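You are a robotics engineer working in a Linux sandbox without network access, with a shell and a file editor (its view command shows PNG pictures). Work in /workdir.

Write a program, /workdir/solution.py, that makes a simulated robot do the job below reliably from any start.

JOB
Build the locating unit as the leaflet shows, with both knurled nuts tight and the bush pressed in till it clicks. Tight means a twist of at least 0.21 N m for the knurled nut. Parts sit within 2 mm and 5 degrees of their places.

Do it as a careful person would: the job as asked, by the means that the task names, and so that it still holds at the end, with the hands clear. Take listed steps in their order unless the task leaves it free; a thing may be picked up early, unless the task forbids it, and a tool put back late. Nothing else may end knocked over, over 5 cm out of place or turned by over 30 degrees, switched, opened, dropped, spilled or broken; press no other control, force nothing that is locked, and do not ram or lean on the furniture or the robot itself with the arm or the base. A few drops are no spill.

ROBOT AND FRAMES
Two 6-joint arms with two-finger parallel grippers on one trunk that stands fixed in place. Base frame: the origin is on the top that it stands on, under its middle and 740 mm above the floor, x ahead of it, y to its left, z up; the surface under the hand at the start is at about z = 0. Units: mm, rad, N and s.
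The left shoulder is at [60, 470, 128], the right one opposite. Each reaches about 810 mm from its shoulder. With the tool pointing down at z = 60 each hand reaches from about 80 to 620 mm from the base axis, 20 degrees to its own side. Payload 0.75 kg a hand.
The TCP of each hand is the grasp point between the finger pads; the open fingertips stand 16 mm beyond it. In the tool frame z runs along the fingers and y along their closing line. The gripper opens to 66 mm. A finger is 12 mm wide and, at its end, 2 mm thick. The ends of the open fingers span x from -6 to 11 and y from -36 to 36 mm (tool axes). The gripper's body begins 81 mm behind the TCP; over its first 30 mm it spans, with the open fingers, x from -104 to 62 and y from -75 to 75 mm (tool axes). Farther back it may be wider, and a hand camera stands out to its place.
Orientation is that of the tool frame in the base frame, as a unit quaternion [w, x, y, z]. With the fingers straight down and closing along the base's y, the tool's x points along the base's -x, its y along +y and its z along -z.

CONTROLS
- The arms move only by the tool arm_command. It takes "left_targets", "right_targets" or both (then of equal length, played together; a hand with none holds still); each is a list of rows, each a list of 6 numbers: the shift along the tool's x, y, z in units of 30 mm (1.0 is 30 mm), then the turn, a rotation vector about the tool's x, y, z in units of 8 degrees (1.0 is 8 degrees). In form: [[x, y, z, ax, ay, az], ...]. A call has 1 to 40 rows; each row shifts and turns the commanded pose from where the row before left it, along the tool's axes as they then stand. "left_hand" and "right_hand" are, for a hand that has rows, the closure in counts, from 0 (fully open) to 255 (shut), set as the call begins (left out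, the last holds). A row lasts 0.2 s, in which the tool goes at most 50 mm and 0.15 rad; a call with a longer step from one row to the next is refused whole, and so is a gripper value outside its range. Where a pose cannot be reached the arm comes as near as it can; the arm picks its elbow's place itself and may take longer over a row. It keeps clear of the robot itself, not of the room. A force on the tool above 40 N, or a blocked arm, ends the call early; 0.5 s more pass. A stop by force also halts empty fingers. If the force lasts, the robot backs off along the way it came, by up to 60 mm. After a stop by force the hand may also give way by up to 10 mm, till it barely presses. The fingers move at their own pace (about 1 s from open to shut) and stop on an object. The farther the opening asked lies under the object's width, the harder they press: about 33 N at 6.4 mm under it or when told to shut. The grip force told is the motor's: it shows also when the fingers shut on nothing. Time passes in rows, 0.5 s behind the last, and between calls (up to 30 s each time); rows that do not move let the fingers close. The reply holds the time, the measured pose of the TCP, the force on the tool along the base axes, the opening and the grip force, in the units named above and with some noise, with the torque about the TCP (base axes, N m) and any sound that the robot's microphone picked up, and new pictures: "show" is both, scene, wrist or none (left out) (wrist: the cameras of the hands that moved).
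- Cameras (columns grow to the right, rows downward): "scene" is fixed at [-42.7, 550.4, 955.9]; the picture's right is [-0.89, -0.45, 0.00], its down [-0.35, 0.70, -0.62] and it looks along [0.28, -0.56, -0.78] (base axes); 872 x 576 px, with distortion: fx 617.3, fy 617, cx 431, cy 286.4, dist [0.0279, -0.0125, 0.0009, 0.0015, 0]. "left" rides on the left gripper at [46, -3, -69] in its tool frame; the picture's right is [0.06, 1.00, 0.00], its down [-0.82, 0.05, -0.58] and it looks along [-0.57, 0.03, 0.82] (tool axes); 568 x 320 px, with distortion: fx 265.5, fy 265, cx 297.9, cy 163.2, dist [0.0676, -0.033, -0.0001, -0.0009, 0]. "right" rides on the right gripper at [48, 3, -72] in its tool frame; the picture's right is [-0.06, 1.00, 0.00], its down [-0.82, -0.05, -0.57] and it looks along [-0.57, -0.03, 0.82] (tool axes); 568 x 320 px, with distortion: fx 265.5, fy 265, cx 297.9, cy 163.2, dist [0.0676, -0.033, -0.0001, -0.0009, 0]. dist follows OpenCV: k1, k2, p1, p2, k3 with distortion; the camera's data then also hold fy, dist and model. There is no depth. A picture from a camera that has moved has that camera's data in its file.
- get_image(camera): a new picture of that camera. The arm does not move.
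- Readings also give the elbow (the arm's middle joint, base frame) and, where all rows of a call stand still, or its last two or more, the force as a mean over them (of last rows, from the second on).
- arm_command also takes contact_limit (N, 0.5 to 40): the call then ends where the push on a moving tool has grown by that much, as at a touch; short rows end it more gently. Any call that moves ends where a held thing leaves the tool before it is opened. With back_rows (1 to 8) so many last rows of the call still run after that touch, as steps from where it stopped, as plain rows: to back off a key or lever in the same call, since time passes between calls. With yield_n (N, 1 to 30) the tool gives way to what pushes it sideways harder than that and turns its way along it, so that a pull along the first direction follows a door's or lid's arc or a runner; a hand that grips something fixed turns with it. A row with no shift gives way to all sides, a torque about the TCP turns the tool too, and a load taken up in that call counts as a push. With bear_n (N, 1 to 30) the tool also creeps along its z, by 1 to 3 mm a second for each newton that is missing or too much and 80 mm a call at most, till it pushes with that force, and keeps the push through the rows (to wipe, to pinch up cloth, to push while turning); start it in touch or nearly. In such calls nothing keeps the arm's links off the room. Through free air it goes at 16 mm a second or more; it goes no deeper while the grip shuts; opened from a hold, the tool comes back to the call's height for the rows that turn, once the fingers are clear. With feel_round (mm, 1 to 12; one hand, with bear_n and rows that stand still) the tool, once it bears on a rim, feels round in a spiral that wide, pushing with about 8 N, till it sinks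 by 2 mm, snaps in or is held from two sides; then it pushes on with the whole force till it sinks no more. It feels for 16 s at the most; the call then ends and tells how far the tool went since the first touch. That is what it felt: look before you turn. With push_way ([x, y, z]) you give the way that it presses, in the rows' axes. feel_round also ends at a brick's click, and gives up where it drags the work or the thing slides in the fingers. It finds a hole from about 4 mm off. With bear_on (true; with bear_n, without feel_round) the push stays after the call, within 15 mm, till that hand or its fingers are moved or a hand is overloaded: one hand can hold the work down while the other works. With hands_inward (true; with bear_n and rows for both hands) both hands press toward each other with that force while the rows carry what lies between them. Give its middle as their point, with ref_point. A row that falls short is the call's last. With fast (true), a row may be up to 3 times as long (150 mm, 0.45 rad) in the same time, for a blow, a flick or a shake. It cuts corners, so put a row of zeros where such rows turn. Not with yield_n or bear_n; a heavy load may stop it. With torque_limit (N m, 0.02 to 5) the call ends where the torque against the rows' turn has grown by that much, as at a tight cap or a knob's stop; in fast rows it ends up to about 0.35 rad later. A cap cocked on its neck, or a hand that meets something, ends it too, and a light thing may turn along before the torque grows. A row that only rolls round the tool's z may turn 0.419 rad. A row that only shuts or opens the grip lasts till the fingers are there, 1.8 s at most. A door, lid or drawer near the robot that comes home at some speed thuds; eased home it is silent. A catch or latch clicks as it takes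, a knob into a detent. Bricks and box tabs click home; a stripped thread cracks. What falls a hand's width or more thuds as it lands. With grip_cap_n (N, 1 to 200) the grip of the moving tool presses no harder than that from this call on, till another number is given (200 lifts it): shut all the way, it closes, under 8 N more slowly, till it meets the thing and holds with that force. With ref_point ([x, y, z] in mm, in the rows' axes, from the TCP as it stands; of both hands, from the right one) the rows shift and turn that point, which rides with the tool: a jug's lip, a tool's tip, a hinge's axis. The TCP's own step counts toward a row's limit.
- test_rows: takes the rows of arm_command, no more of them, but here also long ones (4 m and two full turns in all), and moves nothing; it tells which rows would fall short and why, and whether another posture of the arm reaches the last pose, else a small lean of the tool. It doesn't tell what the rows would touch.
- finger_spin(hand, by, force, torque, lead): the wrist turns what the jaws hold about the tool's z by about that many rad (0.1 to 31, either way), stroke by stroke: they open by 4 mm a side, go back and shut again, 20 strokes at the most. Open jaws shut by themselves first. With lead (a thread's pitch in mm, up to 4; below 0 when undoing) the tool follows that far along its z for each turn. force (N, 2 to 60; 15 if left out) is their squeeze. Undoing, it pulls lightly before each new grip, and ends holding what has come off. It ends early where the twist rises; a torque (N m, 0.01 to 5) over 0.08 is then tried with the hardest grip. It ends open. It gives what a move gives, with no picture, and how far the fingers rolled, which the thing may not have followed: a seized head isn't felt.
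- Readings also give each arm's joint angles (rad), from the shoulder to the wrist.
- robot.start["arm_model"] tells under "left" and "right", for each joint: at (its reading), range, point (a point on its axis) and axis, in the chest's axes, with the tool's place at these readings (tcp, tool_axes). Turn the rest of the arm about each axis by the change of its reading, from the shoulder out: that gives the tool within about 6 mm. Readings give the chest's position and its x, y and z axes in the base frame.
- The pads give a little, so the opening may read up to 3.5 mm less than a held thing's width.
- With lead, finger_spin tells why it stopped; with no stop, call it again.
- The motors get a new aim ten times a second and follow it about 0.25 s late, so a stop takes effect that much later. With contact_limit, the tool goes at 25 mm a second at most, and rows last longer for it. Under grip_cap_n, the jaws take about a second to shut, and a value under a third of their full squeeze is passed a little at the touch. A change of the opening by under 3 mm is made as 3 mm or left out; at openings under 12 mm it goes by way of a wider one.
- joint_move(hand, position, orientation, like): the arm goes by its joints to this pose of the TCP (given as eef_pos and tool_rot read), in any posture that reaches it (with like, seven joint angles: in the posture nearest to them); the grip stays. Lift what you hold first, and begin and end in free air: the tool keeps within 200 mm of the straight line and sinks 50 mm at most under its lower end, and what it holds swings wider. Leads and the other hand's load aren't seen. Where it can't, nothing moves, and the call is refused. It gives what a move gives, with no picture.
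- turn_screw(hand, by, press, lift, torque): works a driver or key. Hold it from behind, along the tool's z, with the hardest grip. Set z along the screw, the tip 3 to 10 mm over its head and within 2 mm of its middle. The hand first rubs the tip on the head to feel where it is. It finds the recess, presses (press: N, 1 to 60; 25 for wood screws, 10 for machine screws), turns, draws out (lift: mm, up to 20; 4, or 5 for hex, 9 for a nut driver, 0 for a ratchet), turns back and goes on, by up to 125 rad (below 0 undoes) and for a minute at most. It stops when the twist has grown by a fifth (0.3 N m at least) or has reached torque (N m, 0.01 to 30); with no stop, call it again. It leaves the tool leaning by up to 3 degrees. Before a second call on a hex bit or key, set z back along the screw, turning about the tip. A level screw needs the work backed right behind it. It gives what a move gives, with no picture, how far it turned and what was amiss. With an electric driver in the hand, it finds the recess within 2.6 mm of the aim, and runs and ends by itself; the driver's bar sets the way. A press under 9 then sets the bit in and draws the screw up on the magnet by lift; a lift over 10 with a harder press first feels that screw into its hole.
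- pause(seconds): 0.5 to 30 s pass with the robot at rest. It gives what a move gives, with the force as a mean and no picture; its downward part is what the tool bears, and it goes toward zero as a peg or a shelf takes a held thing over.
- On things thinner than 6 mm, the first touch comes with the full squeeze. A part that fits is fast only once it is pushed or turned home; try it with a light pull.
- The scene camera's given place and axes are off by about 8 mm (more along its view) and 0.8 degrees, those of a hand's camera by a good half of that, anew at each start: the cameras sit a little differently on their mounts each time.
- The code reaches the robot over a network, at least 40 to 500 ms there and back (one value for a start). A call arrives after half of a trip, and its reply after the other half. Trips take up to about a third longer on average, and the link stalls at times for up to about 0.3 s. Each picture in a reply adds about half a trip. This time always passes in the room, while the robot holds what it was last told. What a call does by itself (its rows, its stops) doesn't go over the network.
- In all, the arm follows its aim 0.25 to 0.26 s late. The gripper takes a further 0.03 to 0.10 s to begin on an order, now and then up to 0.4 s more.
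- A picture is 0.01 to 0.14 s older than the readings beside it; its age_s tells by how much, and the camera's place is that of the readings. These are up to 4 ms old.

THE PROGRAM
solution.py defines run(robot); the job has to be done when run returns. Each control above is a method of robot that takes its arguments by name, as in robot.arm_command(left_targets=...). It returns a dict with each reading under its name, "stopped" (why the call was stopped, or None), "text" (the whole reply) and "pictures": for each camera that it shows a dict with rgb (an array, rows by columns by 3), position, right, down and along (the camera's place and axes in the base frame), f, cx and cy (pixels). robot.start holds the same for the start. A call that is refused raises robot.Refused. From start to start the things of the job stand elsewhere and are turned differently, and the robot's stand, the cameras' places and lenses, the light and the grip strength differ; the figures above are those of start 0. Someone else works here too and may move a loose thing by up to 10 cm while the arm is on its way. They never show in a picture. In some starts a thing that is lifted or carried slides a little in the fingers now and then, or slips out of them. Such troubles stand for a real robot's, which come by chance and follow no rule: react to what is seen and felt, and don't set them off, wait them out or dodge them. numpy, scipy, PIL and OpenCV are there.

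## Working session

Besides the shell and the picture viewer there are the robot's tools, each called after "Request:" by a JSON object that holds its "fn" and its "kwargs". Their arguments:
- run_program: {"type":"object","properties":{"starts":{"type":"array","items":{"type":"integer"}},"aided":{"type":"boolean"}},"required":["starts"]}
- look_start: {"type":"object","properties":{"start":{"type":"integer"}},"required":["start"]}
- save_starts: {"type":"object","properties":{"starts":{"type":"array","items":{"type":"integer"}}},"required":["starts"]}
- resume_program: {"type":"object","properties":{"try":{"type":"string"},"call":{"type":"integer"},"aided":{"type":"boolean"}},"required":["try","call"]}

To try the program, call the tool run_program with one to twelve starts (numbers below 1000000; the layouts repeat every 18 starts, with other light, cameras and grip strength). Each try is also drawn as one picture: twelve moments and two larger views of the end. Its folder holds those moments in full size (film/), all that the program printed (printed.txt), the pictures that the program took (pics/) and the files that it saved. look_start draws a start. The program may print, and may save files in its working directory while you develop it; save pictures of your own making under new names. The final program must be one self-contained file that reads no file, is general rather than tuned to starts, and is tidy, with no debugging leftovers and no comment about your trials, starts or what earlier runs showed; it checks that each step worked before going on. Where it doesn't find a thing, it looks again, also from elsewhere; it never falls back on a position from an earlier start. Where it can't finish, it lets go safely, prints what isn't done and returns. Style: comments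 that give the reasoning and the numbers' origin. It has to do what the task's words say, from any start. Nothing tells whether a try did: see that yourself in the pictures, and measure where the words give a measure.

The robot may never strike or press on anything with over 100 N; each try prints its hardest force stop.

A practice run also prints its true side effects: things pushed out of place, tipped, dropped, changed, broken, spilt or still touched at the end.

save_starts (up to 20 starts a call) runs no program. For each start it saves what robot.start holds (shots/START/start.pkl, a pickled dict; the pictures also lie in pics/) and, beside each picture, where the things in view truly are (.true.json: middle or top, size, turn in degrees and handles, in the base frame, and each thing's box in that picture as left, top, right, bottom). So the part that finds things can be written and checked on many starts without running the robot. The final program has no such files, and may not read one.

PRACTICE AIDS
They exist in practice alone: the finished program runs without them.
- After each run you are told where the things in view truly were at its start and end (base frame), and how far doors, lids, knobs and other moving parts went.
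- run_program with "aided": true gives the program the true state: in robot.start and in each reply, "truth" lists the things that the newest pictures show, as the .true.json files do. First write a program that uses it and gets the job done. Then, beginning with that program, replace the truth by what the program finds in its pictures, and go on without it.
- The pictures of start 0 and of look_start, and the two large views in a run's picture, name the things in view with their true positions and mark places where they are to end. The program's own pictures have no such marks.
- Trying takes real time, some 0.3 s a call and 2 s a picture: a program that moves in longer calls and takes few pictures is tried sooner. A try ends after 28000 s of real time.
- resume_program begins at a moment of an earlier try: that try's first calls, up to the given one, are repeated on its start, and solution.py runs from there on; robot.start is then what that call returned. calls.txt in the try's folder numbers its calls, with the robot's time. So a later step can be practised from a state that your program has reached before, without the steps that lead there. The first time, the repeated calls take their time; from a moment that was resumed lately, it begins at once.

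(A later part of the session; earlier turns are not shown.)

```bash
cd /workdir && cat src/a_geometry.py src/b_shapes.py
```

```text
"""Builds the locating unit: dowels, riser, blue and red shim, retainer, washers, nuts, bush, ring, pin.

The arms' readings are off by several degrees while the fits have a few tenths of a millimetre of play, so
everything rests on the cameras. Each thing has a small model whose edges are fitted to the pictures, and one
Kalman filter holds the poses of all things together with the errors of the joints and of the camera mounts.
Before a part is put in, the part and its seat are measured in the same picture, where those errors cancel.

Units are mm, rad and N. A pose is a 4 x 4 matrix; a twist is a shift followed by a rotation vector.
"""
import itertools
from functools import cached_property

import cv2
import numpy as np

DEG = np.pi / 180
HANDS = ('left', 'right')


# ---------------------------------------------------------------------------------------------- rigid motions

def rot_x(angle):
    c, s = np.cos(angle), np.sin(angle)
    return np.array([[1, 0, 0], [0, c, -s], [0, s, c]])


def rot_y(angle):
    c, s = np.cos(angle), np.sin(angle)
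    return np.array([[c, 0, s], [0, 1, 0], [-s, 0, c]])


def rot_z(angle):
    c, s = np.cos(angle), np.sin(angle)
    return np.array([[c, -s, 0], [s, c, 0], [0, 0, 1]])


def pose(place=(0, 0, 0), rotation=np.eye(3)):
    matrix = np.eye(4)
    matrix[:3, :3], matrix[:3, 3] = rotation, place
    return matrix


def inverse(matrix):
    return pose(-matrix[:3, :3].T @ matrix[:3, 3], matrix[:3, :3].T)


def apply(matrix, points):
    return np.asarray(points, float) @ matrix[:3, :3].T + matrix[:3, 3]


def raised(matrix, height):
    return pose((0, 0, height)) @ matrix


def moved(matrix, twist):
    """The pose after a twist along its own axes."""
    return matrix @ pose(twist[:3], cv2.Rodrigues(np.array(twist[3:], float))[0])


def between(first, second):
    """The twist that takes the first pose to the second."""
    step = inverse(first) @ second
    return np.r_[step[:3, 3], cv2.Rodrigues(step[:3, :3].copy())[0].ravel()]


def adjoint(matrix):
    """Carries a small twist from a pose's own axes to those of its parent."""
    result = np.zeros((6, 6))
    result[:3, :3] = result[3:, 3:] = matrix[:3, :3]
    result[:3, 3:] = np.cross(matrix[:3, 3], matrix[:3, :3].T).T
    return result


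def heading(vector):
    return np.arctan2(vector[1], vector[0])


def unit(vectors):
    return vectors / (np.linalg.norm(vectors, axis=-1, keepdims=True) + 1e-12)


# ---------------------------------------------------------------------------------------------- the arms' build

DOWN = np.diag([-1.0, 1.0, -1.0])
SHOULDER = {'left': np.array([60.0, 470.0, 128.0]), 'right': np.array([60.0, -470.0, 128.0])}
# From robot.start['arm_model']: the elbow lies 300 mm along and 60 mm off the upper arm, the wrist 300 mm
# farther on, and the TCP 199.7 mm beyond the wrist.
UPPER_ARM, ELBOW_OFFSET, FOREARM, HAND = np.hypot(300, 60), np.arctan2(60, 300), 300.0, 199.7


def links(hand, q):
    """Each joint's axis and a point on it (waist, shoulder, elbow, forearm, pitch, roll), and the tool's pose."""
    waist = rot_z(q[0])
    elbow = SHOULDER[hand] + (waist @ rot_y(q[1] + ELBOW_OFFSET))[:, 2] * UPPER_ARM
    forearm = waist @ rot_y(q[1] + q[2]) @ rot_z(q[3])
    wrist = elbow + forearm[:, 2] * FOREARM
    tool = forearm @ rot_y(q[4]) @ rot_z(q[5])
    axes = np.array([waist[:, 2], waist[:, 1], waist[:, 1], forearm[:, 2], forearm[:, 1], tool[:, 2]])
    points = np.array([SHOULDER[hand], SHOULDER[hand], elbow, wrist, wrist, wrist])
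    return axes, points, pose(wrist + tool[:, 2] * HAND, tool)


def forward(hand, q):
    return links(hand, q)[2]


def joints_for(hand, tool):
    """Joint angles for a tool pose, elbow up. Beyond the reach the arm is stretched out toward it."""
    wrist = tool[:3, 3] - tool[:3, 2] * HAND - SHOULDER[hand]
    bend = np.arccos(np.clip((wrist @ wrist - UPPER_ARM ** 2 - FOREARM ** 2) / (2 * UPPER_ARM * FOREARM), -1, 1))
    upper = (np.arctan2(np.hypot(wrist[0], wrist[1]), wrist[2])
             - np.arctan2(FOREARM * np.sin(bend), UPPER_ARM + FOREARM * np.cos(bend)))
    rest = (rot_z(heading(wrist)) @ rot_y(upper + bend)).T @ tool[:3, :3]
    return np.array([heading(wrist), upper - ELBOW_OFFSET, bend + ELBOW_OFFSET, np.arctan2(rest[1, 2], rest[0, 2]),
                     np.arccos(np.clip(rest[2, 2], -1, 1)), np.arctan2(rest[2, 1], -rest[2, 0])])


# ---------------------------------------------------------------------------------------------- models of the things

def line(start, end, spacing=3.5):
    """Edge samples, each a point and a tangent."""
    start, end = np.array(start, float), np.array(end, float)
    count = max(2, round(np.linalg.norm(end - start) / spacing))
    along = (np.arange(count)[:, None] + 0.5) / count
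    return np.c_[start + along * (end - start), np.tile(unit(end - start), (count, 1))]


def outline(corners, spacing=3.5):
    return np.vstack([line(a, b, spacing) for a, b in zip(corners, corners[1:] + corners[:1])])


def rectangle(half_x, half_y, z, x=0, spacing=3.5):
    return outline([(x + i * half_x, j * half_y, z) for i, j in ((-1, -1), (1, -1), (1, 1), (-1, 1))], spacing)


def circle(radius, z, x=0, y=0):
    angles = np.linspace(0, 2 * np.pi, max(16, round(3 * radius)), endpoint=False)
    c, s = np.cos(angles), np.sin(angles)
    return np.c_[x + radius * c, y + radius * s, z + 0 * c, -s, c, 0 * c]


def block(half_x, half_y, height, x=0):
    """A solid: its middle's pose, its half sizes, and whether it is round about its z."""
    return pose((x, 0, height / 2)), (half_x, half_y, height / 2), False


def cylinder(radius, bottom, top, x=0, y=0):
    return pose((x, y, (bottom + top) / 2)), (radius, radius, (top - bottom) / 2), True


class Solids:
    """Blocks and cylinders, for lines of sight and for distances."""

    def __init__(self, solids):
        self.inverses = np.array([inverse(middle) for middle, _, _ in solids]).reshape(-1, 4, 4)
        self.halves = np.array([half for _, half, _ in solids], float).reshape(-1, 1, 3)
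        self.round = np.array([is_round for _, _, is_round in solids], bool).reshape(-1, 1)

    def _local(self, points):
        return points @ self.inverses[:, :3, :3].transpose(0, 2, 1) + self.inverses[:, None, :3, 3]

    def hide(self, points, eye):
        """Which points are hidden from the eye. The solids are shrunk a little, so their own edges are not."""
        half = self.halves - 0.5
        start = self._local(points)
        way = self._local(eye[None]) - start + 1e-9
        one, other = (-half - start) / way, (half - start) / way
        enter, leave = np.minimum(one, other).max(2), np.maximum(one, other).min(2)
        square = (way[..., :2] ** 2).sum(2)
        nearest = -(start[..., :2] * way[..., :2]).sum(2) / square
        chord = np.sqrt(np.maximum(nearest ** 2 - ((start[..., :2] ** 2).sum(2) - half[..., 0] ** 2) / square, 0))
        enter = np.where(self.round, np.maximum(enter, nearest - chord), enter)
        leave = np.where(self.round, np.minimum(leave, nearest + chord), leave)
        return (np.minimum(leave, 1) > np.maximum(enter, 0)).any(0)

    def distance(self, points):
        """From each point to the nearest solid; below zero inside."""
        local = self._local(points)
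        out = np.abs(local) - self.halves
        radial = np.hypot(local[..., 0], local[..., 1]) - self.halves[..., 0]
        out[..., 0] = np.where(self.round, radial, out[..., 0])
        out[..., 1] = np.where(self.round, -1e3, out[..., 1])
        return (np.linalg.norm(np.maximum(out, 0), axis=2) + np.minimum(out.max(2), 0)).min(0, initial=1e3)


class Shape:
    """A thing's solids, edges and colour, with the origin in the middle of its underside.

    turned holds (x, y, profile of radii and heights) of its round portions, whose outline depends on the view;
    skin holds points that show its colour; period is the turn after which it looks alike (0 if it is round);
    contrast scales how strong an edge has to be.
    """

    def __init__(self, solids=(), edges=(), turned=(), skin=(), colour=None, period=0.0, contrast=1.0):
        self.solids, self.colour, self.period, self.contrast = list(solids), colour, period, contrast
        self.fixed_edges = np.vstack([np.zeros((0, 6)), *edges])
        self.skin = np.vstack([np.zeros((0, 3))] + [samples[:, :3] for samples in skin])
        flanks = [np.zeros((0, 5))]
        for x, y, profile in turned:
            for (r0, z0), (r1, z1) in zip(profile, profile[1:]):
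                if z1 > z0:
                    self.solids.append(cylinder(min(r0, r1), z0, z1, x, y))
                    flanks += [[x, y, r, z, (r1 - r0) / (z1 - z0)] for r, _, z, *_ in line((r0, 0, z0), (r1, 0, z1), 2.2)]
        self.flanks = np.vstack(flanks)
        self.body = Solids(self.solids)
        self.height = max([middle[2, 3] + half[2] for middle, half, _ in self.solids], default=0)
        self.radius = np.linalg.norm(self.fixed_edges[:, :2], axis=1).max(initial=0)

    def edges(self, eye):
        """The edge samples that the thing itself doesn't hide from an eye given in its own frame."""
        x, y, radius, z, slope = self.flanks.T
        grazing = (radius + slope * (eye[2] - z)) / (np.hypot(eye[0] - x, eye[1] - y) + 1e-9)
        samples = [self.fixed_edges]
        for side in (-1, 1):
            angle = np.arctan2(eye[1] - y, eye[0] - x) + side * np.arccos(np.clip(grazing, -1, 1))
            c, s = np.cos(angle), np.sin(angle)
            samples.append(np.c_[x + radius * c, y + radius * s, z, slope * c, slope * s, 1 + 0 * c][abs(grazing) < 0.9])
        samples = np.vstack(samples)
        return samples[~self.body.hide(samples[:, :3], eye)]


def plate(thickness, colour, marks=()):
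    """The plates are 124 x 40 mm, with holes for the studs and the dowels."""
    holes = [circle(radius, thickness, side * x) for side in (-1, 1) for x, radius in ((STUD_Y, 5.7), (DOWEL_Y, 6.25))]
    corners = [line((x, y, 0), (x, y, thickness)) for x in (-62, 62) for y in (-20, 20)]
    return Shape([block(62, 20, thickness)], [rectangle(62, 20, thickness), rectangle(62, 20, 0), *corners, *holes, *marks],
                 skin=[line((-60, y, thickness), (60, y, thickness), 10) for y in (-14, 14)], colour=colour, period=np.pi)


def round_part(profile, rims, skin, colour):
    return Shape(edges=[circle(*rim) for rim in rims], turned=[(0, 0, profile)],
                 skin=[circle(*ring) for ring in skin], colour=colour)


def leaflet():
    """A sheet of 421 x 303 mm leaning back by 30 degrees on a prop; the origin is under the sheet's middle."""
    sheet, prop = pose((-76, 0, 2), rot_y(30 * DEG)), pose((117, 0, 0), rot_y(-9 * DEG))
    face = [tuple(corner) for corner in apply(sheet, [(0, -210.5, 0), (0, 210.5, 0), (0, 210.5, 303), (0, -210.5, 303)])]
    slabs = [(sheet @ pose((10, 0, 151)), (10, 210, 151), False), (prop @ pose((-10, 0, 132)), (10, 210, 132), False)]
    return Shape(slabs, [outline(face, 9)], colour='white', period=2 * np.pi,
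                 skin=[line(*apply(sheet, [(-1, -200, up), (-1, 200, up)]), 40) for up in (30, 120, 210, 285)])


# All sizes were measured by fitting these models to close pictures from many sides.
BASE_TOP, BOARD_TOP, RAIL_TOP, STUD_TOP = 24.0, 22.0, 20.0, 90.0
DOWEL_Y, STUD_Y = 26.0, 48.0
SHAPES = {
    'base': Shape([block(54.5, 89.5, BASE_TOP)],
                  [rectangle(54.3, 89.3, BASE_TOP), rectangle(55, 90, 0, spacing=7), rectangle(6.9, 45, BASE_TOP, -42.1)]
                  + [circle(6.5, BASE_TOP, 0, y) for y in (-DOWEL_Y, DOWEL_Y)]
                  + [circle(4.0, STUD_TOP, 0, y) for y in (-STUD_Y, STUD_Y)]
                  + [circle(5.1, 28, x, y) for x in (-41, 41) for y in (-76, 76)],
                  turned=[(0, y, [(5, BASE_TOP), (5, STUD_TOP)]) for y in (-STUD_Y, STUD_Y)],
                  skin=[rectangle(27, 82, BASE_TOP, spacing=15), line((48, -60, BASE_TOP), (48, 60, BASE_TOP), 15)],
                  colour='steel', period=2 * np.pi),
    'board': Shape([block(130, 75, BOARD_TOP)], [rectangle(129.6, 74.6, BOARD_TOP, spacing=6), rectangle(130, 75, 0, spacing=12)],
                   skin=[rectangle(122, 67, BOARD_TOP, spacing=25), line((-100, 0, BOARD_TOP), (100, 0, BOARD_TOP), 25)],
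                   colour='white', period=np.pi),
    'leaflet': leaflet(),
    'rails': Shape([block(5, 38, RAIL_TOP, x) for x in (-33, 33)]),
    'riser': plate(30, 'yellow'),
    'blue shim': plate(5, 'blue'),
    'green shim': plate(4, 'green'),
    'red shim': plate(3, 'red'),
    'retainer': plate(14, 'black', [circle(11.3, 14), circle(15, 14), circle(18, 14)]),
    'dowel': round_part([(6, 0), (6, 65)], [(5.5, 0), (5.3, 65)], [(6, 35), (6, 55)], 'steel'),
    'washer': round_part([(13, 0), (13, 4)], [(13, 0), (12.8, 4), (6, 4)], [(9.5, 4)], 'steel'),
    'nut': round_part([(15, 0), (15, 20)], [(14.7, 0), (14.5, 20), (6, 20)], [(10, 20), (15, 10)], 'black'),
    'bush': round_part([(11, 0), (11, 14), (14, 14), (14, 17)], [(10.7, 0), (14, 14), (13.7, 17), (8.5, 17)],
                       [(11, 17), (11, 6)], 'brass'),
    'ring': round_part([(17, 0), (17, 12)], [(17, 0), (16.8, 12), (8.5, 12)], [(12.7, 12)], 'orange'),
    'pin': round_part([(7.5, 0), (7.5, 27), (11.3, 27), (11.3, 56), (8.7, 66), (4, 74)], [(7.5, 0), (11.3, 27), (4, 74)],
                      [(11.3, 45), (10, 61), (6.5, 70)], 'steel'),
}
# The robot's own stand: the camera mast at the origin, and each arm's foot plate and turret.
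STAND = [cylinder(50, 0, 50), cylinder(35, 50, 400, -10)] + [
    cylinder(radius, 0, top, *SHOULDER[hand][:2]) for hand in HANDS for radius, top in ((105, 15), (70, 130))]


def finger_outline(width, side):
    """A finger as its hand's camera sees it (tool frame): down its back, round its tip and up its inner edge."""
    corners = np.array([(14.79, 14.87, -15), (9.01, 2.17, 14), (7.5, 0, 15.35), (0, 0, 15.1), (-1.38, 0, 14), (-21.18, 5.53, -40)])
    return (corners + (0, width / 2, 0)) * (1, side, 1)


def fingers(width):
    outlines = [finger_outline(width, side) for side in (-1, 1)]
    return Shape(edges=[line(corners[i], corners[i + 1], 1.5) for corners in outlines for i in (0, 2, 4)], contrast=4)
```

```bash
cd /workdir && cat src/c_vision.py src/d_world.py
```

```text
# ---------------------------------------------------------------------------------------------- pictures

# Ranges of log(red / green), log(blue / green) and log(green), each less that of the wooden top in the same
# camera, which takes out the light and the colour cast. They were read off the things in many pictures.
COLOURS = {
    'white': ((-0.3, -0.1), (0.2, 0.45), (0.1, 1.0)),
    'steel': ((-0.35, -0.12), (0.25, 0.55), (-0.6, 1.0)),
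    'black': ((-0.35, -0.05), (0.2, 0.55), (-2.5, -0.35)),
    'yellow': ((-0.15, 0.1), (-2.0, -0.45), (-0.1, 0.8)),
    'brass': ((-0.15, 0.1), (-2.0, -0.2), (-1.0, 0.8)),
    'orange': ((0.25, 0.8), (-1.0, 0.1), (-0.7, 0.5)),
    'red': ((0.45, 1.5), (0.2, 0.5), (-1.3, 0.2)),
    'green': ((-1.8, -0.7), (-0.4, 0.25), (-0.6, 0.6)),
    'blue': ((-1.5, -0.5), (0.7, 1.4), (-1.0, 0.4)),
}


def sample(image, pixels, how=cv2.INTER_LINEAR):
    pixels = pixels.astype(np.float32)
    return cv2.remap(image, pixels[..., 0], pixels[..., 1], how)


class View:
    """A picture freed of its distortion. Poses are given in the camera's frame."""

    def __init__(self, picture, camera):
        self.camera = camera
        self.focal, self.centre = np.array([picture['f'], picture['fy']]), np.array([picture['cx'], picture['cy']])
        matrix = np.array([[self.focal[0], 0, self.centre[0]], [0, self.focal[1], self.centre[1]], [0, 0, 1]])
        height, width = picture['rgb'].shape[:2]
        u, v = cv2.initUndistortRectifyMap(matrix, np.array(picture['dist'], float), None, matrix, (width, height), cv2.CV_32F)
        straight = cv2.remap(picture['rgb'].astype(np.float32), u, v, cv2.INTER_CUBIC, borderMode=cv2.BORDER_REPLICATE)
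        self.image = np.maximum(cv2.GaussianBlur(straight, (0, 0), 0.7), 0)
        self.valid = ((u > 2) & (u < width - 3) & (v > 2) & (v < height - 3)).astype(np.uint8)
        self.valid[[0, -1]] = self.valid[:, [0, -1]] = 0
        self.frame = self.valid.copy()
        # Slopes are taken as a share of the brightness around, so that an edge in the shade counts as well.
        self.brightness = cv2.GaussianBlur(self.image.mean(2), (0, 0), 4) + 40
        self.slopes = [cv2.Sobel(self.image, -1, i, 1 - i, scale=1 / 8) for i in (1, 0)]
        self.wood = np.zeros(3)
        self.likeness = {}

    def project(self, points):
        return points[..., :2] / np.maximum(points[..., 2:], 1) * self.focal + self.centre

    def shows(self, points):
        pixels = np.clip(self.project(points).round(), 0, np.array(self.valid.shape[::-1]) - 1).astype(int)
        return (self.valid[pixels[..., 1], pixels[..., 0]] > 0) & (points[..., 2] > 20)

    def normals(self, points, tangents):
        along = unit(self.project(points + 0.1 * tangents) - self.project(points))
        return np.c_[-along[:, 1], along[:, 0]]

    def with_fingers(self):
        self.valid = self.frame.copy()
        return self

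    def mask_fingers(self, tool, width):
        self.with_fingers()
        self.likeness = {}
        self.__dict__.pop('ridges', None)
        for side in (-1, 1):
            corners = self.project(apply(tool, finger_outline(width, side)))
            # Behind its tapered end a finger widens and fills the picture's lower corner.
            back = corners[0] + 0.15 * (corners[0] - corners[1])
            beyond = [corners[-1] + 3 * (corners[-1] - corners[-2]), (back[0] + side * 900, 2000), back + (side * 900, -150), back]
            polygon = [np.vstack([corners, beyond]).round().astype(np.int32)]
            cv2.fillPoly(self.valid, polygon, 0)
            cv2.polylines(self.valid, polygon, True, 0, 7)

    @cached_property
    def tints(self):
        red, green, blue = np.log(self.image + 10).transpose(2, 0, 1)
        return np.dstack([red - green, blue - green, green])

    def like(self, colour):
        """How well each pixel fits a colour, from 0 to 1."""
        if colour not in self.likeness:
            low, high = np.array(COLOURS[colour]).T + self.wood
            outside = np.maximum(np.maximum(low - self.tints, self.tints - high), 0) / (0.06, 0.08, 0.15)
            self.likeness[colour] = (np.exp(-0.5 * (outside ** 2).sum(2)) * self.valid).astype(np.float32)
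        return self.likeness[colour]

    @staticmethod
    def strength(contrast):
        """Grain and noise stay under about 1.5 % of the brightness a pixel; 5 % is a clear edge."""
        return np.clip((contrast - 0.015) / 0.035, 0, 1)

    @cached_property
    def ridges(self):
        """Thin edges as vectors at twice their angle, so that clutter of all directions sums to nothing."""
        across, down = self.slopes
        double = np.dstack([(across ** 2 - down ** 2).sum(2), 2 * (across * down).sum(2)])
        size = np.sqrt(np.linalg.norm(double, axis=2))
        angle = 0.5 * np.arctan2(double[..., 1], double[..., 0])
        grid, step = np.dstack(np.indices(size.shape)[::-1]), np.dstack([np.cos(angle), np.sin(angle)])
        crest = (size >= sample(size, grid + step)) & (size > sample(size, grid - step))
        return (unit(double) * (self.strength(size / self.brightness) * crest * self.valid)[..., None]).astype(np.float32)

    def crossings(self, pixels, normals, reach, contrast):
        """The edges met along each normal: their offsets in pixels and their strengths."""
        offsets = np.arange(-reach, reach + 0.1, 0.5)
        path = pixels[:, None] + offsets[:, None] * normals[:, None]
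        across, down = (sample(slope, path, cv2.INTER_CUBIC) for slope in self.slopes)
        nx, ny = normals.T[:, :, None, None]
        size, skew = np.linalg.norm(across * nx + down * ny, axis=2), np.linalg.norm(across * ny - down * nx, axis=2)
        before, here, after = size[:, :-2], size[:, 1:-1], size[:, 2:]
        crest = (here > before) & (here >= after) & (here > 1.6 * skew[:, 1:-1])
        crest &= sample(self.valid, path[:, 1:-1], cv2.INTER_NEAREST) > 0
        peak = np.clip(0.25 * (before - after) / np.minimum(before - 2 * here + after, -1e-6), -0.5, 0.5)
        return offsets[1:-1] + peak, crest * self.strength(here / contrast / np.maximum(sample(self.brightness, path[:, 1:-1]), 40))


class Match:
    """A shape fitted to the edges in a view.

    It starts from one pose and is held near the expected one by that pose's covariance. The outcome: pose,
    information (what the picture alone tells about it), seen (the share of its edges in sight), quality (the
    share of those that were found) and colour (how well its skin has the right one).
    """

    def __init__(self, view, shape, start, expected, covariance, others, reach):
        self.view, self.shape, self.pose = view, shape, start
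        self.seen = self.quality = self.colour = self.strain = self.rest = 0.0
        firmness = np.linalg.inv(covariance)
        # Each sample is drawn to the edges near it; "near" narrows from the reach down to under a pixel.
        for widths in np.geomspace(reach / 2, 0.7, 12).reshape(4, 3):
            samples = shape.edges(inverse(self.pose)[:3, 3])
            in_sight = self._in_sight(samples[:, :3], others)
            self.seen, samples = in_sight.sum() / max(len(samples), 1), samples[in_sight]
            if len(samples) < 12:
                self.seen = 0.0
                return
            points, rotation = apply(self.pose, samples[:, :3]), self.pose[:3, :3]
            pixels, normals = view.project(points), view.normals(points, samples[:, 3:] @ rotation.T)
            pull = normals * view.focal / points[:, 2:]
            pull = np.c_[pull, -(pull * points[:, :2]).sum(1) / points[:, 2]] @ rotation
            jacobian = np.c_[pull, np.cross(samples[:, :3], pull)]
            offsets, strengths = view.crossings(pixels, normals, np.ceil(2 * widths[0]) + 1, shape.contrast)
            # Neighbouring samples err alike, so all together count as 40 at most, of half a pixel each.
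            trust = min(1, 40 / len(samples), len(np.unique(pixels // 3, axis=0)) / len(samples)) / 0.5 ** 2
            step, strain = np.zeros(6), between(expected, self.pose)
            for width in np.repeat(widths, 2):
                near = strengths * np.exp(-0.5 * ((offsets - (jacobian @ step)[:, None]) / width) ** 2)
                total = near.sum(1) + 1e-9
                weighted = jacobian.T * (trust * total / (total + 0.25))
                self.information, pull = weighted @ jacobian, weighted @ ((near * offsets).sum(1) / total)
                step = np.linalg.solve(self.information + firmness, pull - firmness @ strain)
            self.pose, self.pull = moved(self.pose, step), pull - self.information @ step
        self.quality = (strengths * (abs(offsets - (jacobian @ step)[:, None]) < 1.0)).max(1).mean()
        self.strain = np.sqrt((strain + step) @ firmness @ (strain + step))
        skin = shape.skin[~shape.body.hide(shape.skin, inverse(self.pose)[:3, 3])]
        skin = apply(self.pose, skin[self._in_sight(skin, others)])
        self.colour = sample(view.like(shape.colour), view.project(skin)[None]).mean() if len(skin) else 1.0

    @property
    def merit(self):
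        return self.quality * (0.5 + 0.5 * self.colour) * min(1, 0.5 + self.seen) - 0.01 * self.strain

    @property
    def convincing(self):
        return self.seen > 0.15 and self.quality > 0.5 and self.colour > 0.4 and self.strain < 6

    def _in_sight(self, points, others):
        points = apply(self.pose, points)
        return self.view.shows(points) & ~others.hide(points, np.zeros(3))


def best_shifts(view, shape, starts, plane, radius):
    """Slides each start pose over a disc in a plane (two unit vectors); gives (score, pose), the best first."""
    pixel = max(starts[0][2, 3], 50) / view.focal[0]
    blur = float(np.clip(radius / pixel / 8, 1.5, 5).round(0))
    key = ('ridges', blur)
    if key not in view.likeness:
        view.likeness[key] = cv2.GaussianBlur(view.ridges, (0, 0), blur) * np.float32(2.5 * blur)
    steps = np.arange(-radius, radius + 1e-6, radius / np.ceil(radius / (1.4 * blur * pixel)))
    shifts = np.array([(a, b) for a in steps for b in steps if np.hypot(a, b) <= radius + 1e-6]) @ plane
    found = []
    for start in starts:
        eye = inverse(start)[:3, 3]
        samples = shape.edges(eye)
        samples = samples[::len(samples) // 130 + 1]
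        points = apply(start, samples[:, :3])
        nx, ny = view.normals(points, samples[:, 3:] @ start[:3, :3].T).T
        ridges = sample(view.likeness[key], view.project(points + shifts[:, None]))
        scores = np.minimum(ridges[..., 0] * (nx * nx - ny * ny) + ridges[..., 1] * 2 * nx * ny, 1).mean(1)
        skin = apply(start, shape.skin[~shape.body.hide(shape.skin, eye)])
        if len(skin):
            scores *= 0.2 + sample(view.like(shape.colour), view.project(skin + shifts[:, None])).mean(1)
        found.append((scores.max(), pose(shifts[scores.argmax()]) @ start))
    return sorted(found, key=lambda entry: -entry[0])


# ---------------------------------------------------------------------------------------------- the estimate

class Thing:
    """Something with an uncertain pose relative to its parent (None for the robot's base frame)."""

    def __init__(self, kind=None):
        self.kind, self.shape = kind, SHAPES.get(kind, Shape())
        self.parent, self.local, self.slots = None, np.eye(4), None

    @property
    def pose(self):
        return self.local if self.parent is None else self.parent.pose @ self.local

    def twists(self):
        """How an error in each of its six values moves it, as twists in the base frame."""
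        return adjoint(self.pose)

    def correct(self, step):
        self.local = moved(self.local, step)


class Joints(Thing):
    """An arm's end. Its six values are the joints' offsets from their readings, which stay nearly constant."""

    def __init__(self, hand):
        super().__init__()
        self.hand, self.reading, self.offsets = hand, np.zeros(6), np.zeros(6)

    @property
    def pose(self):
        return forward(self.hand, self.reading + self.offsets)

    def twists(self):
        axes, points, _ = links(self.hand, self.reading + self.offsets)
        return np.c_[np.cross(points, axes), axes].T

    def correct(self, step):
        self.offsets = self.offsets + step


def spread(across, up, tilt, turn):
    """Standard deviations of a pose: sideways and along its z in mm, tilt and turn in degrees."""
    return np.array([across, across, up, tilt * DEG, tilt * DEG, turn * DEG])


class World:
    """One Kalman filter over the arms, the cameras and all things that have been found."""

    # What no number of edges makes up for: a model's small errors and the lens's.
    FIT_FLOOR = np.diag(spread(0.12, 0.2, 0.12, 0.08) ** 2)

    def __init__(self):
        self.things, self.covariance = [], np.zeros((0, 0))
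        self.wood = {}

    def put(self, thing, local, deviations, parent=None):
        """Enters a thing, or forgets what was known of it."""
        if thing.slots is None:
            thing.slots = slice(len(self.covariance), len(self.covariance) + 6)
            self.covariance = np.pad(self.covariance, (0, 6))
        if thing not in self.things:
            self.things.append(thing)
        thing.local, thing.parent = local, parent
        self.fade(thing, 0, deviations)
        return thing

    def fade(self, thing, keep, deviations):
        """Keeps a share of a thing's error and adds new uncertainty."""
        self.covariance[thing.slots] *= keep
        self.covariance[:, thing.slots] *= keep
        self.covariance[thing.slots, thing.slots] += np.diag(np.square(deviations))

    def drop(self, thing):
        if thing in self.things:
            self.things.remove(thing)

    def all(self, kind):
        return [thing for thing in self.things if thing.kind == kind]

    def solids(self, frame=np.eye(4), without=()):
        into = inverse(frame)
        placed = [(into @ thing.pose, thing.shape.solids) for thing in self.things if thing not in without]
        return Solids([(where @ middle, half, is_round) for where, solids in placed + [(into, STAND)]
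                       for middle, half, is_round in solids])

    def relative(self, camera, thing):
        """A thing's pose in a camera, how it depends on the filter's values, and its covariance."""
        jacobian = np.zeros((6, len(self.covariance)))
        for link, sign in ((thing, 1), (camera, -1)):
            while link is not None:
                jacobian[:, link.slots] += sign * link.twists()
                link = link.parent
        jacobian = adjoint(inverse(thing.pose)) @ jacobian
        return inverse(camera.pose) @ thing.pose, jacobian, jacobian @ self.covariance @ jacobian.T + self.FIT_FLOOR

    def absorb(self, thing, match):
        """The filter's update, repeated because the first corrections of the joints are large."""
        soften = np.linalg.inv(np.eye(6) + match.information @ self.FIT_FLOOR)
        information, pull = soften @ match.information, soften @ match.pull
        total = np.zeros(len(self.covariance))
        for _ in range(3):
            expected, jacobian, _ = self.relative(match.view.camera, thing)
            shared = self.covariance @ jacobian.T
            gain = shared @ np.linalg.inv(np.eye(6) + information @ jacobian @ shared)
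            step = gain @ (pull - information @ (between(match.pose, expected) - jacobian @ total)) - total
            total += step
            for each in self.things:
                each.correct(step[each.slots])
        self.covariance = self.covariance - gain @ information @ shared.T
        self.covariance = (self.covariance + self.covariance.T) / 2

    def view(self, picture, camera):
        """Prepares a picture. Colours are judged against the wood in each camera's first, wide picture."""
        view = View(picture, camera)
        if camera not in self.wood:
            tints = view.tints[view.valid > 0]
            wooden = (tints[:, 0] > 0.1) & (tints[:, 0] < 0.5) & (tints[:, 1] < -0.18) & (tints[:, 1] > -0.7) & (tints[:, 2] > 4.2)
            self.wood[camera] = np.median(tints[wooden if wooden.any() else ~wooden], axis=0)
        view.wood = self.wood[camera]
        return view

    def match(self, view, thing, shape=None):
        """Fits a thing near where it is expected, as widely as that is uncertain. Nothing is changed yet."""
        shape = shape or thing.shape
        expected, _, covariance = self.relative(view.camera, thing)
        others = self.solids(view.camera.pose, without=[thing])
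        pixel = max(expected[2, 3], 50) / view.focal[0]
        deviations = np.sqrt(np.diag(covariance))
        radius = min(3 * deviations[:2].max(), 120)
        swing = 2.5 * deviations[5] if shape.period else 0
        starts = [expected]
        if radius + swing * shape.radius > 6 * pixel and expected[2, 3] > 50:
            # Turn and height are stepped so that the outline shifts by some five pixels from one to the next.
            span = shape.radius / pixel / 5
            turns = np.linspace(-swing, swing, 2 * min(round(swing * span), 5) + 1) if swing * span > 0.5 else [0]
            rise = 2.5 * deviations[2]
            count = min(round(rise / np.linalg.norm(expected[:3, 3]) * span), 3)
            tried = [expected @ pose((0, 0, up), rot_z(turn)) for turn in turns
                     for up in (np.linspace(-rise, rise, 2 * count + 1) if count else [0])]
            starts += [start for _, start in best_shifts(view, shape, tried, expected[:3, :2].T, radius)[:4]]
        blur = radius + 3 * (deviations[2] + deviations[3:5].max() * shape.radius)
        matches = [Match(view, shape, start, expected, covariance, others, np.clip(blur / pixel, 3, 8)) for start in starts]
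        return max(matches, key=lambda match: match.merit)

    def track(self, view, thing, shape=None):
        """Updates a thing from a view if it is there."""
        match = self.match(view, thing, shape)
        if match.convincing:
            self.absorb(thing, match)
        return match.convincing

    def rests(self, kind, place):
        """The heights at which a thing of this kind can stand at a place."""
        for thing in self.all('board'):
            if thing.shape.body.distance(apply(inverse(thing.pose), [(*place, BOARD_TOP / 2)]))[0] < 20:
                return [BOARD_TOP] + KEPT_AT.get(kind, []) + [0.0]
        return [RAIL_TOP, 0.0] if 'shim' in kind else [0.0]

    def search(self, view, kind, centre=(320, 0), half=(400, 600)):
        """Looks for one more thing of a kind in an area of the top. Gives the matches that convince, the best first."""
        shape, into = SHAPES[kind], inverse(view.camera.pose)
        radius = 0.4 * shape.radius + 15 if shape.period else 36
        eye = view.camera.pose[:3, 3]
        others = self.solids(view.camera.pose)
        proposals = []
        for place in self._seeds(view, shape, centre, half):
            # Turning in steps that shift its far end by 8 mm keeps an outline within the blur of the coarse search.
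            turns = np.arange(0, shape.period, 8 / shape.radius) if shape.period else [heading(eye[:2] - place)]
            if kind == 'leaflet':
                turns = np.arange(-0.5, 0.5, 0.05)
            for height in self.rests(kind, place):
                starts = [into @ pose((*place, height), rot_z(turn)) for turn in turns]
                proposals += best_shifts(view, shape, starts, into[:3, :2].T, radius)[:2]
        matches = []
        for _, start in sorted(proposals, key=lambda entry: -entry[0])[:12]:
            covariance = self._covariance_at(view.camera, view.camera.pose @ start) + np.diag(RESTING ** 2)
            match = Match(view, shape, start, start, covariance, others, 6)
            top = apply(match.pose, [(0, 0, shape.height - 1)])
            if match.convincing and match.seen > 0.4 and others.distance(top)[0] > 0.5:
                match.rest = (view.camera.pose @ start)[2, 3]
                matches.append(match)
        return sorted(matches, key=lambda match: -match.merit)

    def _seeds(self, view, shape, centre, half):
        """Round things are sought all over; for the others only the best patches of their colour are tried."""
        spacing = 5 if shape.period else 50
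        xs, ys = (np.arange(c - h, c + h + 1, spacing) for c, h in zip(centre, half))
        places = np.dstack(np.meshgrid(xs, ys, indexing='ij')).astype(float)
        middle = shape.skin.mean(0)
        points = apply(inverse(view.camera.pose), np.dstack([places + (middle[0], 0), np.full(places.shape[:2], middle[2] + 8)]))
        in_sight = view.shows(points)
        if not shape.period:
            return places[cv2.dilate(in_sight.astype(np.uint8), np.ones((3, 3))) * (points[..., 2] > 40) > 0]
        like, size = sample(view.like(shape.colour), view.project(points)) * in_sight, shape.radius / 3 / spacing
        patch = cv2.GaussianBlur(like, (0, 0), size) - 0.7 * cv2.GaussianBlur(like, (0, 0), 2.5 * size)
        peaks = (patch == cv2.dilate(patch, np.ones((int(2 * size) | 1,) * 2))) & (patch > 0.08)
        return places[peaks][np.argsort(-patch[peaks])[:8]]

    def _covariance_at(self, camera, where):
        """How uncertain a known pose is as a camera sees it."""
        probe = Thing()
        probe.local, probe.slots = where, slice(0, 6)
        _, jacobian, _ = self.relative(camera, probe)
        jacobian[:, probe.slots] -= np.eye(6)
        return jacobian @ self.covariance @ jacobian.T

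    def enter(self, thing, match):
        """Enters a thing that was found, flat on what it rests on."""
        where = match.view.camera.pose @ match.pose
        self.put(thing, pose((*where[:2, 3], match.rest), rot_z(heading(where[:3, 0]))), RESTING * (3, 3, 1, 1, 1, 2))
        self.absorb(thing, match)
        return thing


# A thing that rests somewhere is level and at a known height; its place and turn are free.
RESTING = spread(10, 0.3, 0.2, 10)
# On the parts board, the dowels stand in holes and the washers lie on posts.
KEPT_AT = {'dowel': [5.0], 'washer': [34.0]}
```

```bash
cd /workdir && cat src/e_arm.py src/f_plan.py
```

```text
# ---------------------------------------------------------------------------------------------- moving an arm

class Trouble(Exception):
    """A step can't go on as planned."""


def quaternion_matrix(q):
    w, axis = q[0], np.array(q[1:], float)
    return cv2.Rodrigues(unit(axis) * 2 * np.arctan2(np.linalg.norm(axis), w))[0]


def camera_pose(picture):
    u, _, v = np.linalg.svd(np.array([picture['right'], picture['down'], picture['along']]).T)
    return pose(picture['position'], u @ v)


def gripper_points(width):
    """Points on the gripper (tool frame) and the room that each needs. The fingertips' corners come first."""
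    points = []
    # The fingers taper: their depth, their span in x, and their inner and outer faces from the opening.
    for z, low, high, inner, outer in ((15.5, -6, 9, 0, 2.5), (8, -6, 11, 0, 5.5), (0, -7, 12, 1, 9), (-9, -10, 14, 2, 13),
                                       (-18, -13, 16, 3, 18), (-30, -18, 22, 4, 30), (-45, -22, 25, 6, 40), (-62, -24, 25, 6, 42)):
        points += [(x, side * (width / 2 + y), z, 0 if z > -20 else 4)
                   for side in (-1, 1) for y in (inner, outer) for x in (low, (low + high) / 2, high)]
    points += [(x, y, -81, 10) for x in (-28, 0, 28) for y in np.linspace(-75, 75, 9)]
    points += [(x, y, -71, 10) for x in (42, 60) for y in (-18, 0, 18)]
    points += [(x, y, -94, 10) for x in (-104, -85, -65, -45) for y in (-20, 0, 20)]
    points += [(x, 0, z, 35) for x, z in ((-85, -120), (-40, -130), (30, -115), (0, -160), (0, -200))]
    return np.array(points, float)


def ease(hand, q):
    """How far joint readings are from the nearest limit, in rad; below zero they are out of bounds.

    The ranges are those of arm_model, less a margin for friction. The elbow must stay bent, the wrist off
    its singular straight, and the robot refuses to swing an arm more than 77 degrees toward its mast.
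    """
    inward = q[0] if hand == 'right' else -q[0]
    return min(75.5 * DEG - inward, inward + 1.2, 1.17 - q[1], q[1] + 1.6, q[2] - 0.5, 2.9 - q[2],
               2.0 - abs(q[3]), q[4] - 0.3, 2.12 - q[4], 2.97 - abs(q[5]))


class Arm:
    """Moves one arm to true poses and keeps its part of the filter up to date."""

    # What the joint offsets leave unexplained; it changes over some 150 mm of travel.
    SLACK = spread(0.4, 0.5, 0.12, 0.12)

    def __init__(self, robot, world, hand):
        self.robot, self.world, self.hand = robot, world, hand
        self.joints = world.put(Joints(hand), np.eye(4), np.array([2, 2, 2, 3, 3, 5]) * DEG)
        self.tool = world.put(Thing(), np.eye(4), self.SLACK, self.joints)
        mount = inverse(self._read_pose(robot.start)) @ camera_pose(robot.start['pictures'][hand])
        self.camera = world.put(Thing(), mount, spread(4.5, 4.5, 0.45, 0.45), self.tool)
        self.joints.reading = joints_for(hand, self._read_pose(robot.start))
        self.held, self.way, self.bias = None, np.zeros(6), np.zeros(6)
        self.note(robot.start)
        self._lose_track()

    def _read_pose(self, reply):
        return pose(reply[self.hand + '_eef_pos'], quaternion_matrix(reply[self.hand + '_tool_rot']))

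    def note(self, reply):
        """Takes in a reply's readings."""
        reading = joints_for(self.hand, self._read_pose(reply))
        way = np.abs(reading - self.joints.reading) @ (450, 450, 300, 150, 150, 50) / 150
        keep = np.exp(-way / 2)
        self.tool.local = moved(np.eye(4), keep * between(np.eye(4), self.tool.local))
        self.world.fade(self.tool, keep, np.sqrt(1 - keep ** 2) * self.SLACK)
        self.world.fade(self.joints, 1, np.full(6, 0.02 * DEG * np.sqrt(way)))
        self.joints.reading, self.reply, self.width = reading, reply, reply[self.hand + '_width']

    def _lose_track(self):
        """Rows add to the commanded pose, which can't be read; some calls change it by an unknown amount."""
        self.goal, self.command, self.on_track = self.joints.reading, self._read_pose(self.reply), False
        self.way, self.bias = np.zeros(6), self._friction(self.goal)[0]

    def regain_track(self):
        """A joint move to where the arm is sets the commanded pose outright. For free air only."""
        if not self.on_track:
            place, rotation = (list(self.reply[self.hand + name]) for name in ('_eef_pos', '_tool_rot'))
            like = list(self.reply[self.hand + '_joint angles'])
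            try:
                reply = self.robot.joint_move(hand=self.hand, position=place, orientation=rotation, like=like)
            except self.robot.Refused:
                return
            self._lose_track()
            self.on_track = not reply['stopped']
            self.note(reply)

    def reading_for(self, tool):
        return joints_for(self.hand, tool @ inverse(self.tool.local)) - self.joints.offsets

    def pose_at(self, reading):
        return forward(self.hand, reading + self.joints.offsets) @ self.tool.local

    @property
    def aim(self):
        """Where the tool is meant to be."""
        return self.pose_at(self.goal)

    def _friction(self, q):
        """How far each joint sags under gravity, and how far friction makes it trail; fitted to test moves."""
        _, points, tool = links(self.hand, q)
        elbow, wrist, hand = (np.hypot(*(p - SHOULDER[self.hand])[:2]) for p in (points[2], points[3], tool[:3, 3] - 100 * tool[:3, 2]))
        moment = 9.81e-3 * (0.5 * elbow * np.sign(q[1] + ELBOW_OFFSET) + 0.5 * wrist + 0.9 * hand)
        return np.array([0, 3.2 * moment, 6, 0, 3, 0]) * 1e-3, np.array([2.5, 1.9 * moment + 4.5, 6.5, 3, 3, 3]) * 1e-3

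    def follow(self, path, opening=None, look=False, **options):
        """Leads the joints through a list of readings, a row or more for each. Gives a view if asked."""
        commands = []
        for q in path:
            self.way = np.where(abs(q - self.goal) > 4e-4, np.sign(q - self.goal), self.way)
            sag, trail = self._friction(q)
            self.goal = q
            commands.append(q - sag + self.way * trail + self.bias)
        rows, last = [], joints_for(self.hand, self.command)
        for q in commands:
            for count in itertools.count(1):
                poses = [self.command] + [forward(self.hand, last + (q - last) * (i + 1) / count) for i in range(count)]
                steps = np.array([between(a, b) for a, b in zip(poses, poses[1:])])
                if np.linalg.norm(steps[:, :3], axis=1).max() < 40 and np.linalg.norm(steps[:, 3:], axis=1).max() < 0.14:
                    break
            rows += (steps / np.repeat([30, 8 * DEG], 3)).tolist()
            self.command, last = poses[-1], q
        rows += [[0.0] * 6] * (2 if look else 1)
        if opening is not None:
            options[self.hand + '_hand'] = int(np.clip(round(255 * (1 - opening / 66.4)), 0, 255))
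        for first in range(0, len(rows), 40):
            show = 'wrist' if look and first + 40 >= len(rows) else 'none'
            reply = self.robot.arm_command(**{self.hand + '_targets': rows[first:first + 40]}, show=show, **options)
            self.note(reply)
            if reply['stopped'] or 'out of reach' in reply['text']:
                self._lose_track()
                raise Trouble(f"the {self.hand} arm was stopped: {reply['stopped'] or 'out of reach'}")
        return self._view(reply) if look else None

    def _view(self, reply):
        view = self.world.view(reply['pictures'][self.hand], self.camera)
        view.mask_fingers(inverse(self.camera.local), self.width)
        return view

    def look(self):
        return self.follow([], look=True)

    def line(self, start, end, step):
        """Readings along a straight line between two tool poses."""
        twist = between(start, end)
        count = int(max(np.linalg.norm(twist[:3]), 300 * np.linalg.norm(twist[3:])) / step) + 1
        return [self.reading_for(moved(start, twist * (i + 1) / count)) for i in range(count)]

    def glide(self, target, step=3, **options):
        return self.follow(self.line(self.aim, target, step), **options)

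    def approach(self, target, beyond=0, **options):
        """Comes down on a pose from 14 mm over it, and on by so much.

        Where a joint sticks depends on how it came, so each is brought in over a fresh stroke and always the
        same way; the error that is left then repeats itself and can be taken out.
        """
        over = self.reading_for(raised(target, 14))
        run_up = np.where(self.reading_for(target) - over < -2e-3, -1, 1) * np.array([6, 0, 0, 12, 0, 12]) * 1e-3
        path = self.line(self.aim, self.pose_at(over - run_up), 15) + [over - run_up, over - run_up / 2, over]
        return self.follow(path + self.line(raised(target, 14), raised(target, -beyond), 3.5), **options)

    def learn(self):
        """Takes out the error that the last move in free air has left."""
        self.bias = self.bias + np.clip(self.goal - self.joints.reading, -0.02, 0.02)

    def room(self, tool, width, solids, cargo=None):
        """The least free room around the gripper, and around what it holds, at a pose."""
        points = gripper_points(width) if cargo is None else np.vstack([gripper_points(width), cargo])
        places = apply(tool, points[:, :3])
        return (np.minimum(solids.distance(places), places[:, 2] + 2) - points[:, 3]).min()

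    def within_reach(self, tool):
        """The pose itself, or the same place with the tool leaning out as far as the reach needs."""
        out = tool[:2, 3] - SHOULDER[self.hand][:2]
        for lean in np.arange(0, 50, 2) * DEG:
            leant = pose(tool[:3, 3], cv2.Rodrigues(np.r_[unit(out)[::-1] * (1, -1), 0] * lean)[0] @ tool[:3, :3])
            if self.reading_for(leant)[2] > 0.55:
                break
        return leant

    def _upright_path(self, tool, height):
        """Readings from a pose straight up to a height."""
        rises = np.linspace(0, max(height - tool[2, 3], 0), int(max(height - tool[2, 3], 0) / 18) + 2)
        return [self.reading_for(self.within_reach(raised(tool, rise))) for rise in rises]

    def travel(self, target, **options):
        """Goes up, across and down to a pose, at the lowest height that keeps well clear of everything."""
        solids, cargo = self.world.solids(without=[self.held]), None
        if self.held:
            edges = apply(self.held.local, self.held.shape.fixed_edges[::4, :3])
            cargo = np.c_[edges, np.zeros(len(edges))]
        width, routes = max(self.width, options.get('opening', 0)), []
        for height, tuck in itertools.product((0, 110, 140, 170, 200, 240, 290), (0, 0.5)):
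            up, down = self._upright_path(self.aim, height), self._upright_path(target, height)[::-1]
            # Tucking the arm in on the way takes the hand past the leaflet.
            count = int((abs(down[0] - up[-1]) * (500, 500, 400, 250, 250, 240)).max() / 30) + 2
            shares = np.linspace(0, 1, count)[:, None]
            across = up[-1] + shares * (down[0] - up[-1]) + tuck * np.sin(np.pi * shares) * (0, -0.6, 0.6, 0, 0, 0)
            finer = np.vstack([across, (across[1:] + across[:-1]) / 2])
            room = min(self.room(self.pose_at(q), width, solids, cargo) for q in finer)
            routes.append((room, up + list(across[1:-1]) + down))
            if room > 18:
                break
        room, path = max(routes, key=lambda route: route[0])
        if room < 4:
            raise Trouble(f'the {self.hand} arm has no free way')
        self.bias = np.zeros(6)
        return self.follow([q for before, q in zip([self.goal] + path, path) if abs(q - before).max() > 1e-4], **options)

    def park(self):
        """Out to the arm's own side, clear of the other arm and of the scene camera's view of the middle."""
        side = 1 if self.hand == 'left' else -1
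        target = pose(SHOULDER[self.hand] + (210, side * 110, 150), rot_z(side * 0.48) @ DOWN)
        if np.linalg.norm(self.aim[:3, 3] - target[:3, 3]) > 40:
            self.travel(target)

    def viewpoints(self, target, distance, tilt, turns):
        """Tool poses that show a place over the fingertips, from so far off and at that tilt from straight above."""
        sight = unit(np.array([-0.33, 0, 0.94]))
        out = heading(np.array(target[:2]) - SHOULDER[self.hand][:2])
        solids = self.world.solids(without=[self.held])
        for turn in turns:
            for lean in np.arange(0, 40, 5) * DEG:
                rotation = rot_z(out) @ rot_y(-lean) @ rot_z(turn * DEG) @ rot_y((19 - tilt) * DEG) @ DOWN
                tool = pose(target - rotation @ (self.camera.local[:3, 3] + distance * sight), rotation)
                if ease(self.hand, self.reading_for(tool)) > 0.03 and self.room(tool, 66, solids) > 25:
                    yield tool
                    break


# ---------------------------------------------------------------------------------------------- choosing a grasp

# For each part: the width that the fingers close on, the height on the part where they touch, and how far
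# their tips reach past that point.
GRIPS = {
    'dowel': (12, 55, 8), 'riser': (40, 21, 8), 'blue shim': (40, 2.5, 4), 'red shim': (40, 1.5, 4),
    'retainer': (40, 8, 5), 'washer': (26, 2, 4), 'nut': (30, 12, 7), 'bush': (28, 15.5, 3.5),
    'ring': (34, 7, 4.5), 'pin': (22.6, 46, 8),
}
PLAY = 16    # the fingers open this much wider than a part


def grasp(kind, lean):
    """The tool's pose in a part's frame. It leans about the closing line; with lean below 0 its camera is on top."""
    _, height, past = GRIPS[kind]
    # The pads' middle is 2 mm off the tool's axis, but a nut has to lie on that axis to be spun.
    return pose((0, 0, height), rot_y(-lean) @ DOWN) @ pose((0 if kind == 'nut' else -2, 0, past - 16))


class Plan:
    """Takes a part with one arm: the turn about the part's axis there and at its place, and the lean at both."""

    def __init__(self, cost, arm, lean, take_turn, place, put_turn):
        self.cost, self.arm, self.lean, self.take_turn, self.place, self.put_turn = cost, arm, lean, take_turn, place, put_turn


def best_turn(arm, kind, where, lean, solids, rise, least_room):
    """(cost, turn) of the best way to have the hand on a part there, with a straight way up by rise; or None."""
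    options = []
    for turn in np.arange(0, 2 * np.pi, SHAPES[kind].period or 10 * DEG):
        tool = where @ pose(rotation=rot_z(turn)) @ grasp(kind, lean)
        readings = [arm.reading_for(raised(tool, up)) for up in (0, rise)]
        margin = min(ease(arm.hand, q) for q in readings)
        if margin > 0 and abs(tool[2, 1]) < 0.12 and tool[2, 2] < -0.4:
            tilt = np.arccos(-tool[2, 2]) / DEG
            # Leaning with the camera low gives a flat view, which tells least about where things are.
            cost = tilt / (15 if tool[2, 0] < 0 else 30) + max(0, 0.25 - margin) * 4 + 0.1 * abs(readings[0][5]) + 0.5 * abs(readings[0][3])
            options.append((cost, turn, tool))
    best = None
    for cost, turn, tool in sorted(options, key=lambda option: option[0]):
        if best and cost > best[0]:
            break
        room = arm.room(raised(tool, 5), GRIPS[kind][0] + PLAY, solids)
        cost += max(0, 10 - room) / 4
        if room > least_room and (not best or cost < best[0]):
            best = cost, turn
    return best


def direct_plans(world, arms, part, start, place, rise, upright):
    """Ways to carry a part from a start to a place in one grasp, the best first."""
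    solids, plans = world.solids(without=[part]), []
    leans = [0] if upright else sorted(range(-65, 66, 5), key=abs)
    for lean, arm in itertools.product(np.array(leans) * DEG, arms):
        if plans and abs(lean / DEG) / 15 > min(plan.cost for plan in plans):
            break
        put = best_turn(arm, part.kind, place, lean, solids, rise, 2)
        take = put and best_turn(arm, part.kind, start, lean, solids, 45, 3)
        if take:
            plans.append(Plan(take[0] + put[0], arm, lean, take[1], place, put[1]))
    return sorted(plans, key=lambda plan: plan.cost)


def relay_plans(world, arms, part, place, rise, upright):
    """Ways to set a part down on the top where a hand can take it on to its place."""
    solids, plans = world.solids(without=[part]), []
    spots = np.array([(x, y, 5) for x in range(150, 480, 25) for y in range(-250, 251, 25)], float)
    free = solids.distance(spots) - part.shape.radius
    spots = spots[free > 28][np.argsort((np.linalg.norm(spots - place[:3, 3], axis=1) - 2 * np.minimum(free, 60))[free > 28])]
    for spot in spots[:25]:
        there = pose((*spot[:2], 0), place[:3, :3])
        onward = direct_plans(world, arms, part, there, place, rise, upright)
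        first = onward and direct_plans(world, arms, part, part.pose, there, 30, False)
        if first:
            first[0].cost += onward[0].cost
            plans.append(first[0])
            if len(plans) == 5:
                break
    return sorted(plans, key=lambda plan: plan.cost)
```

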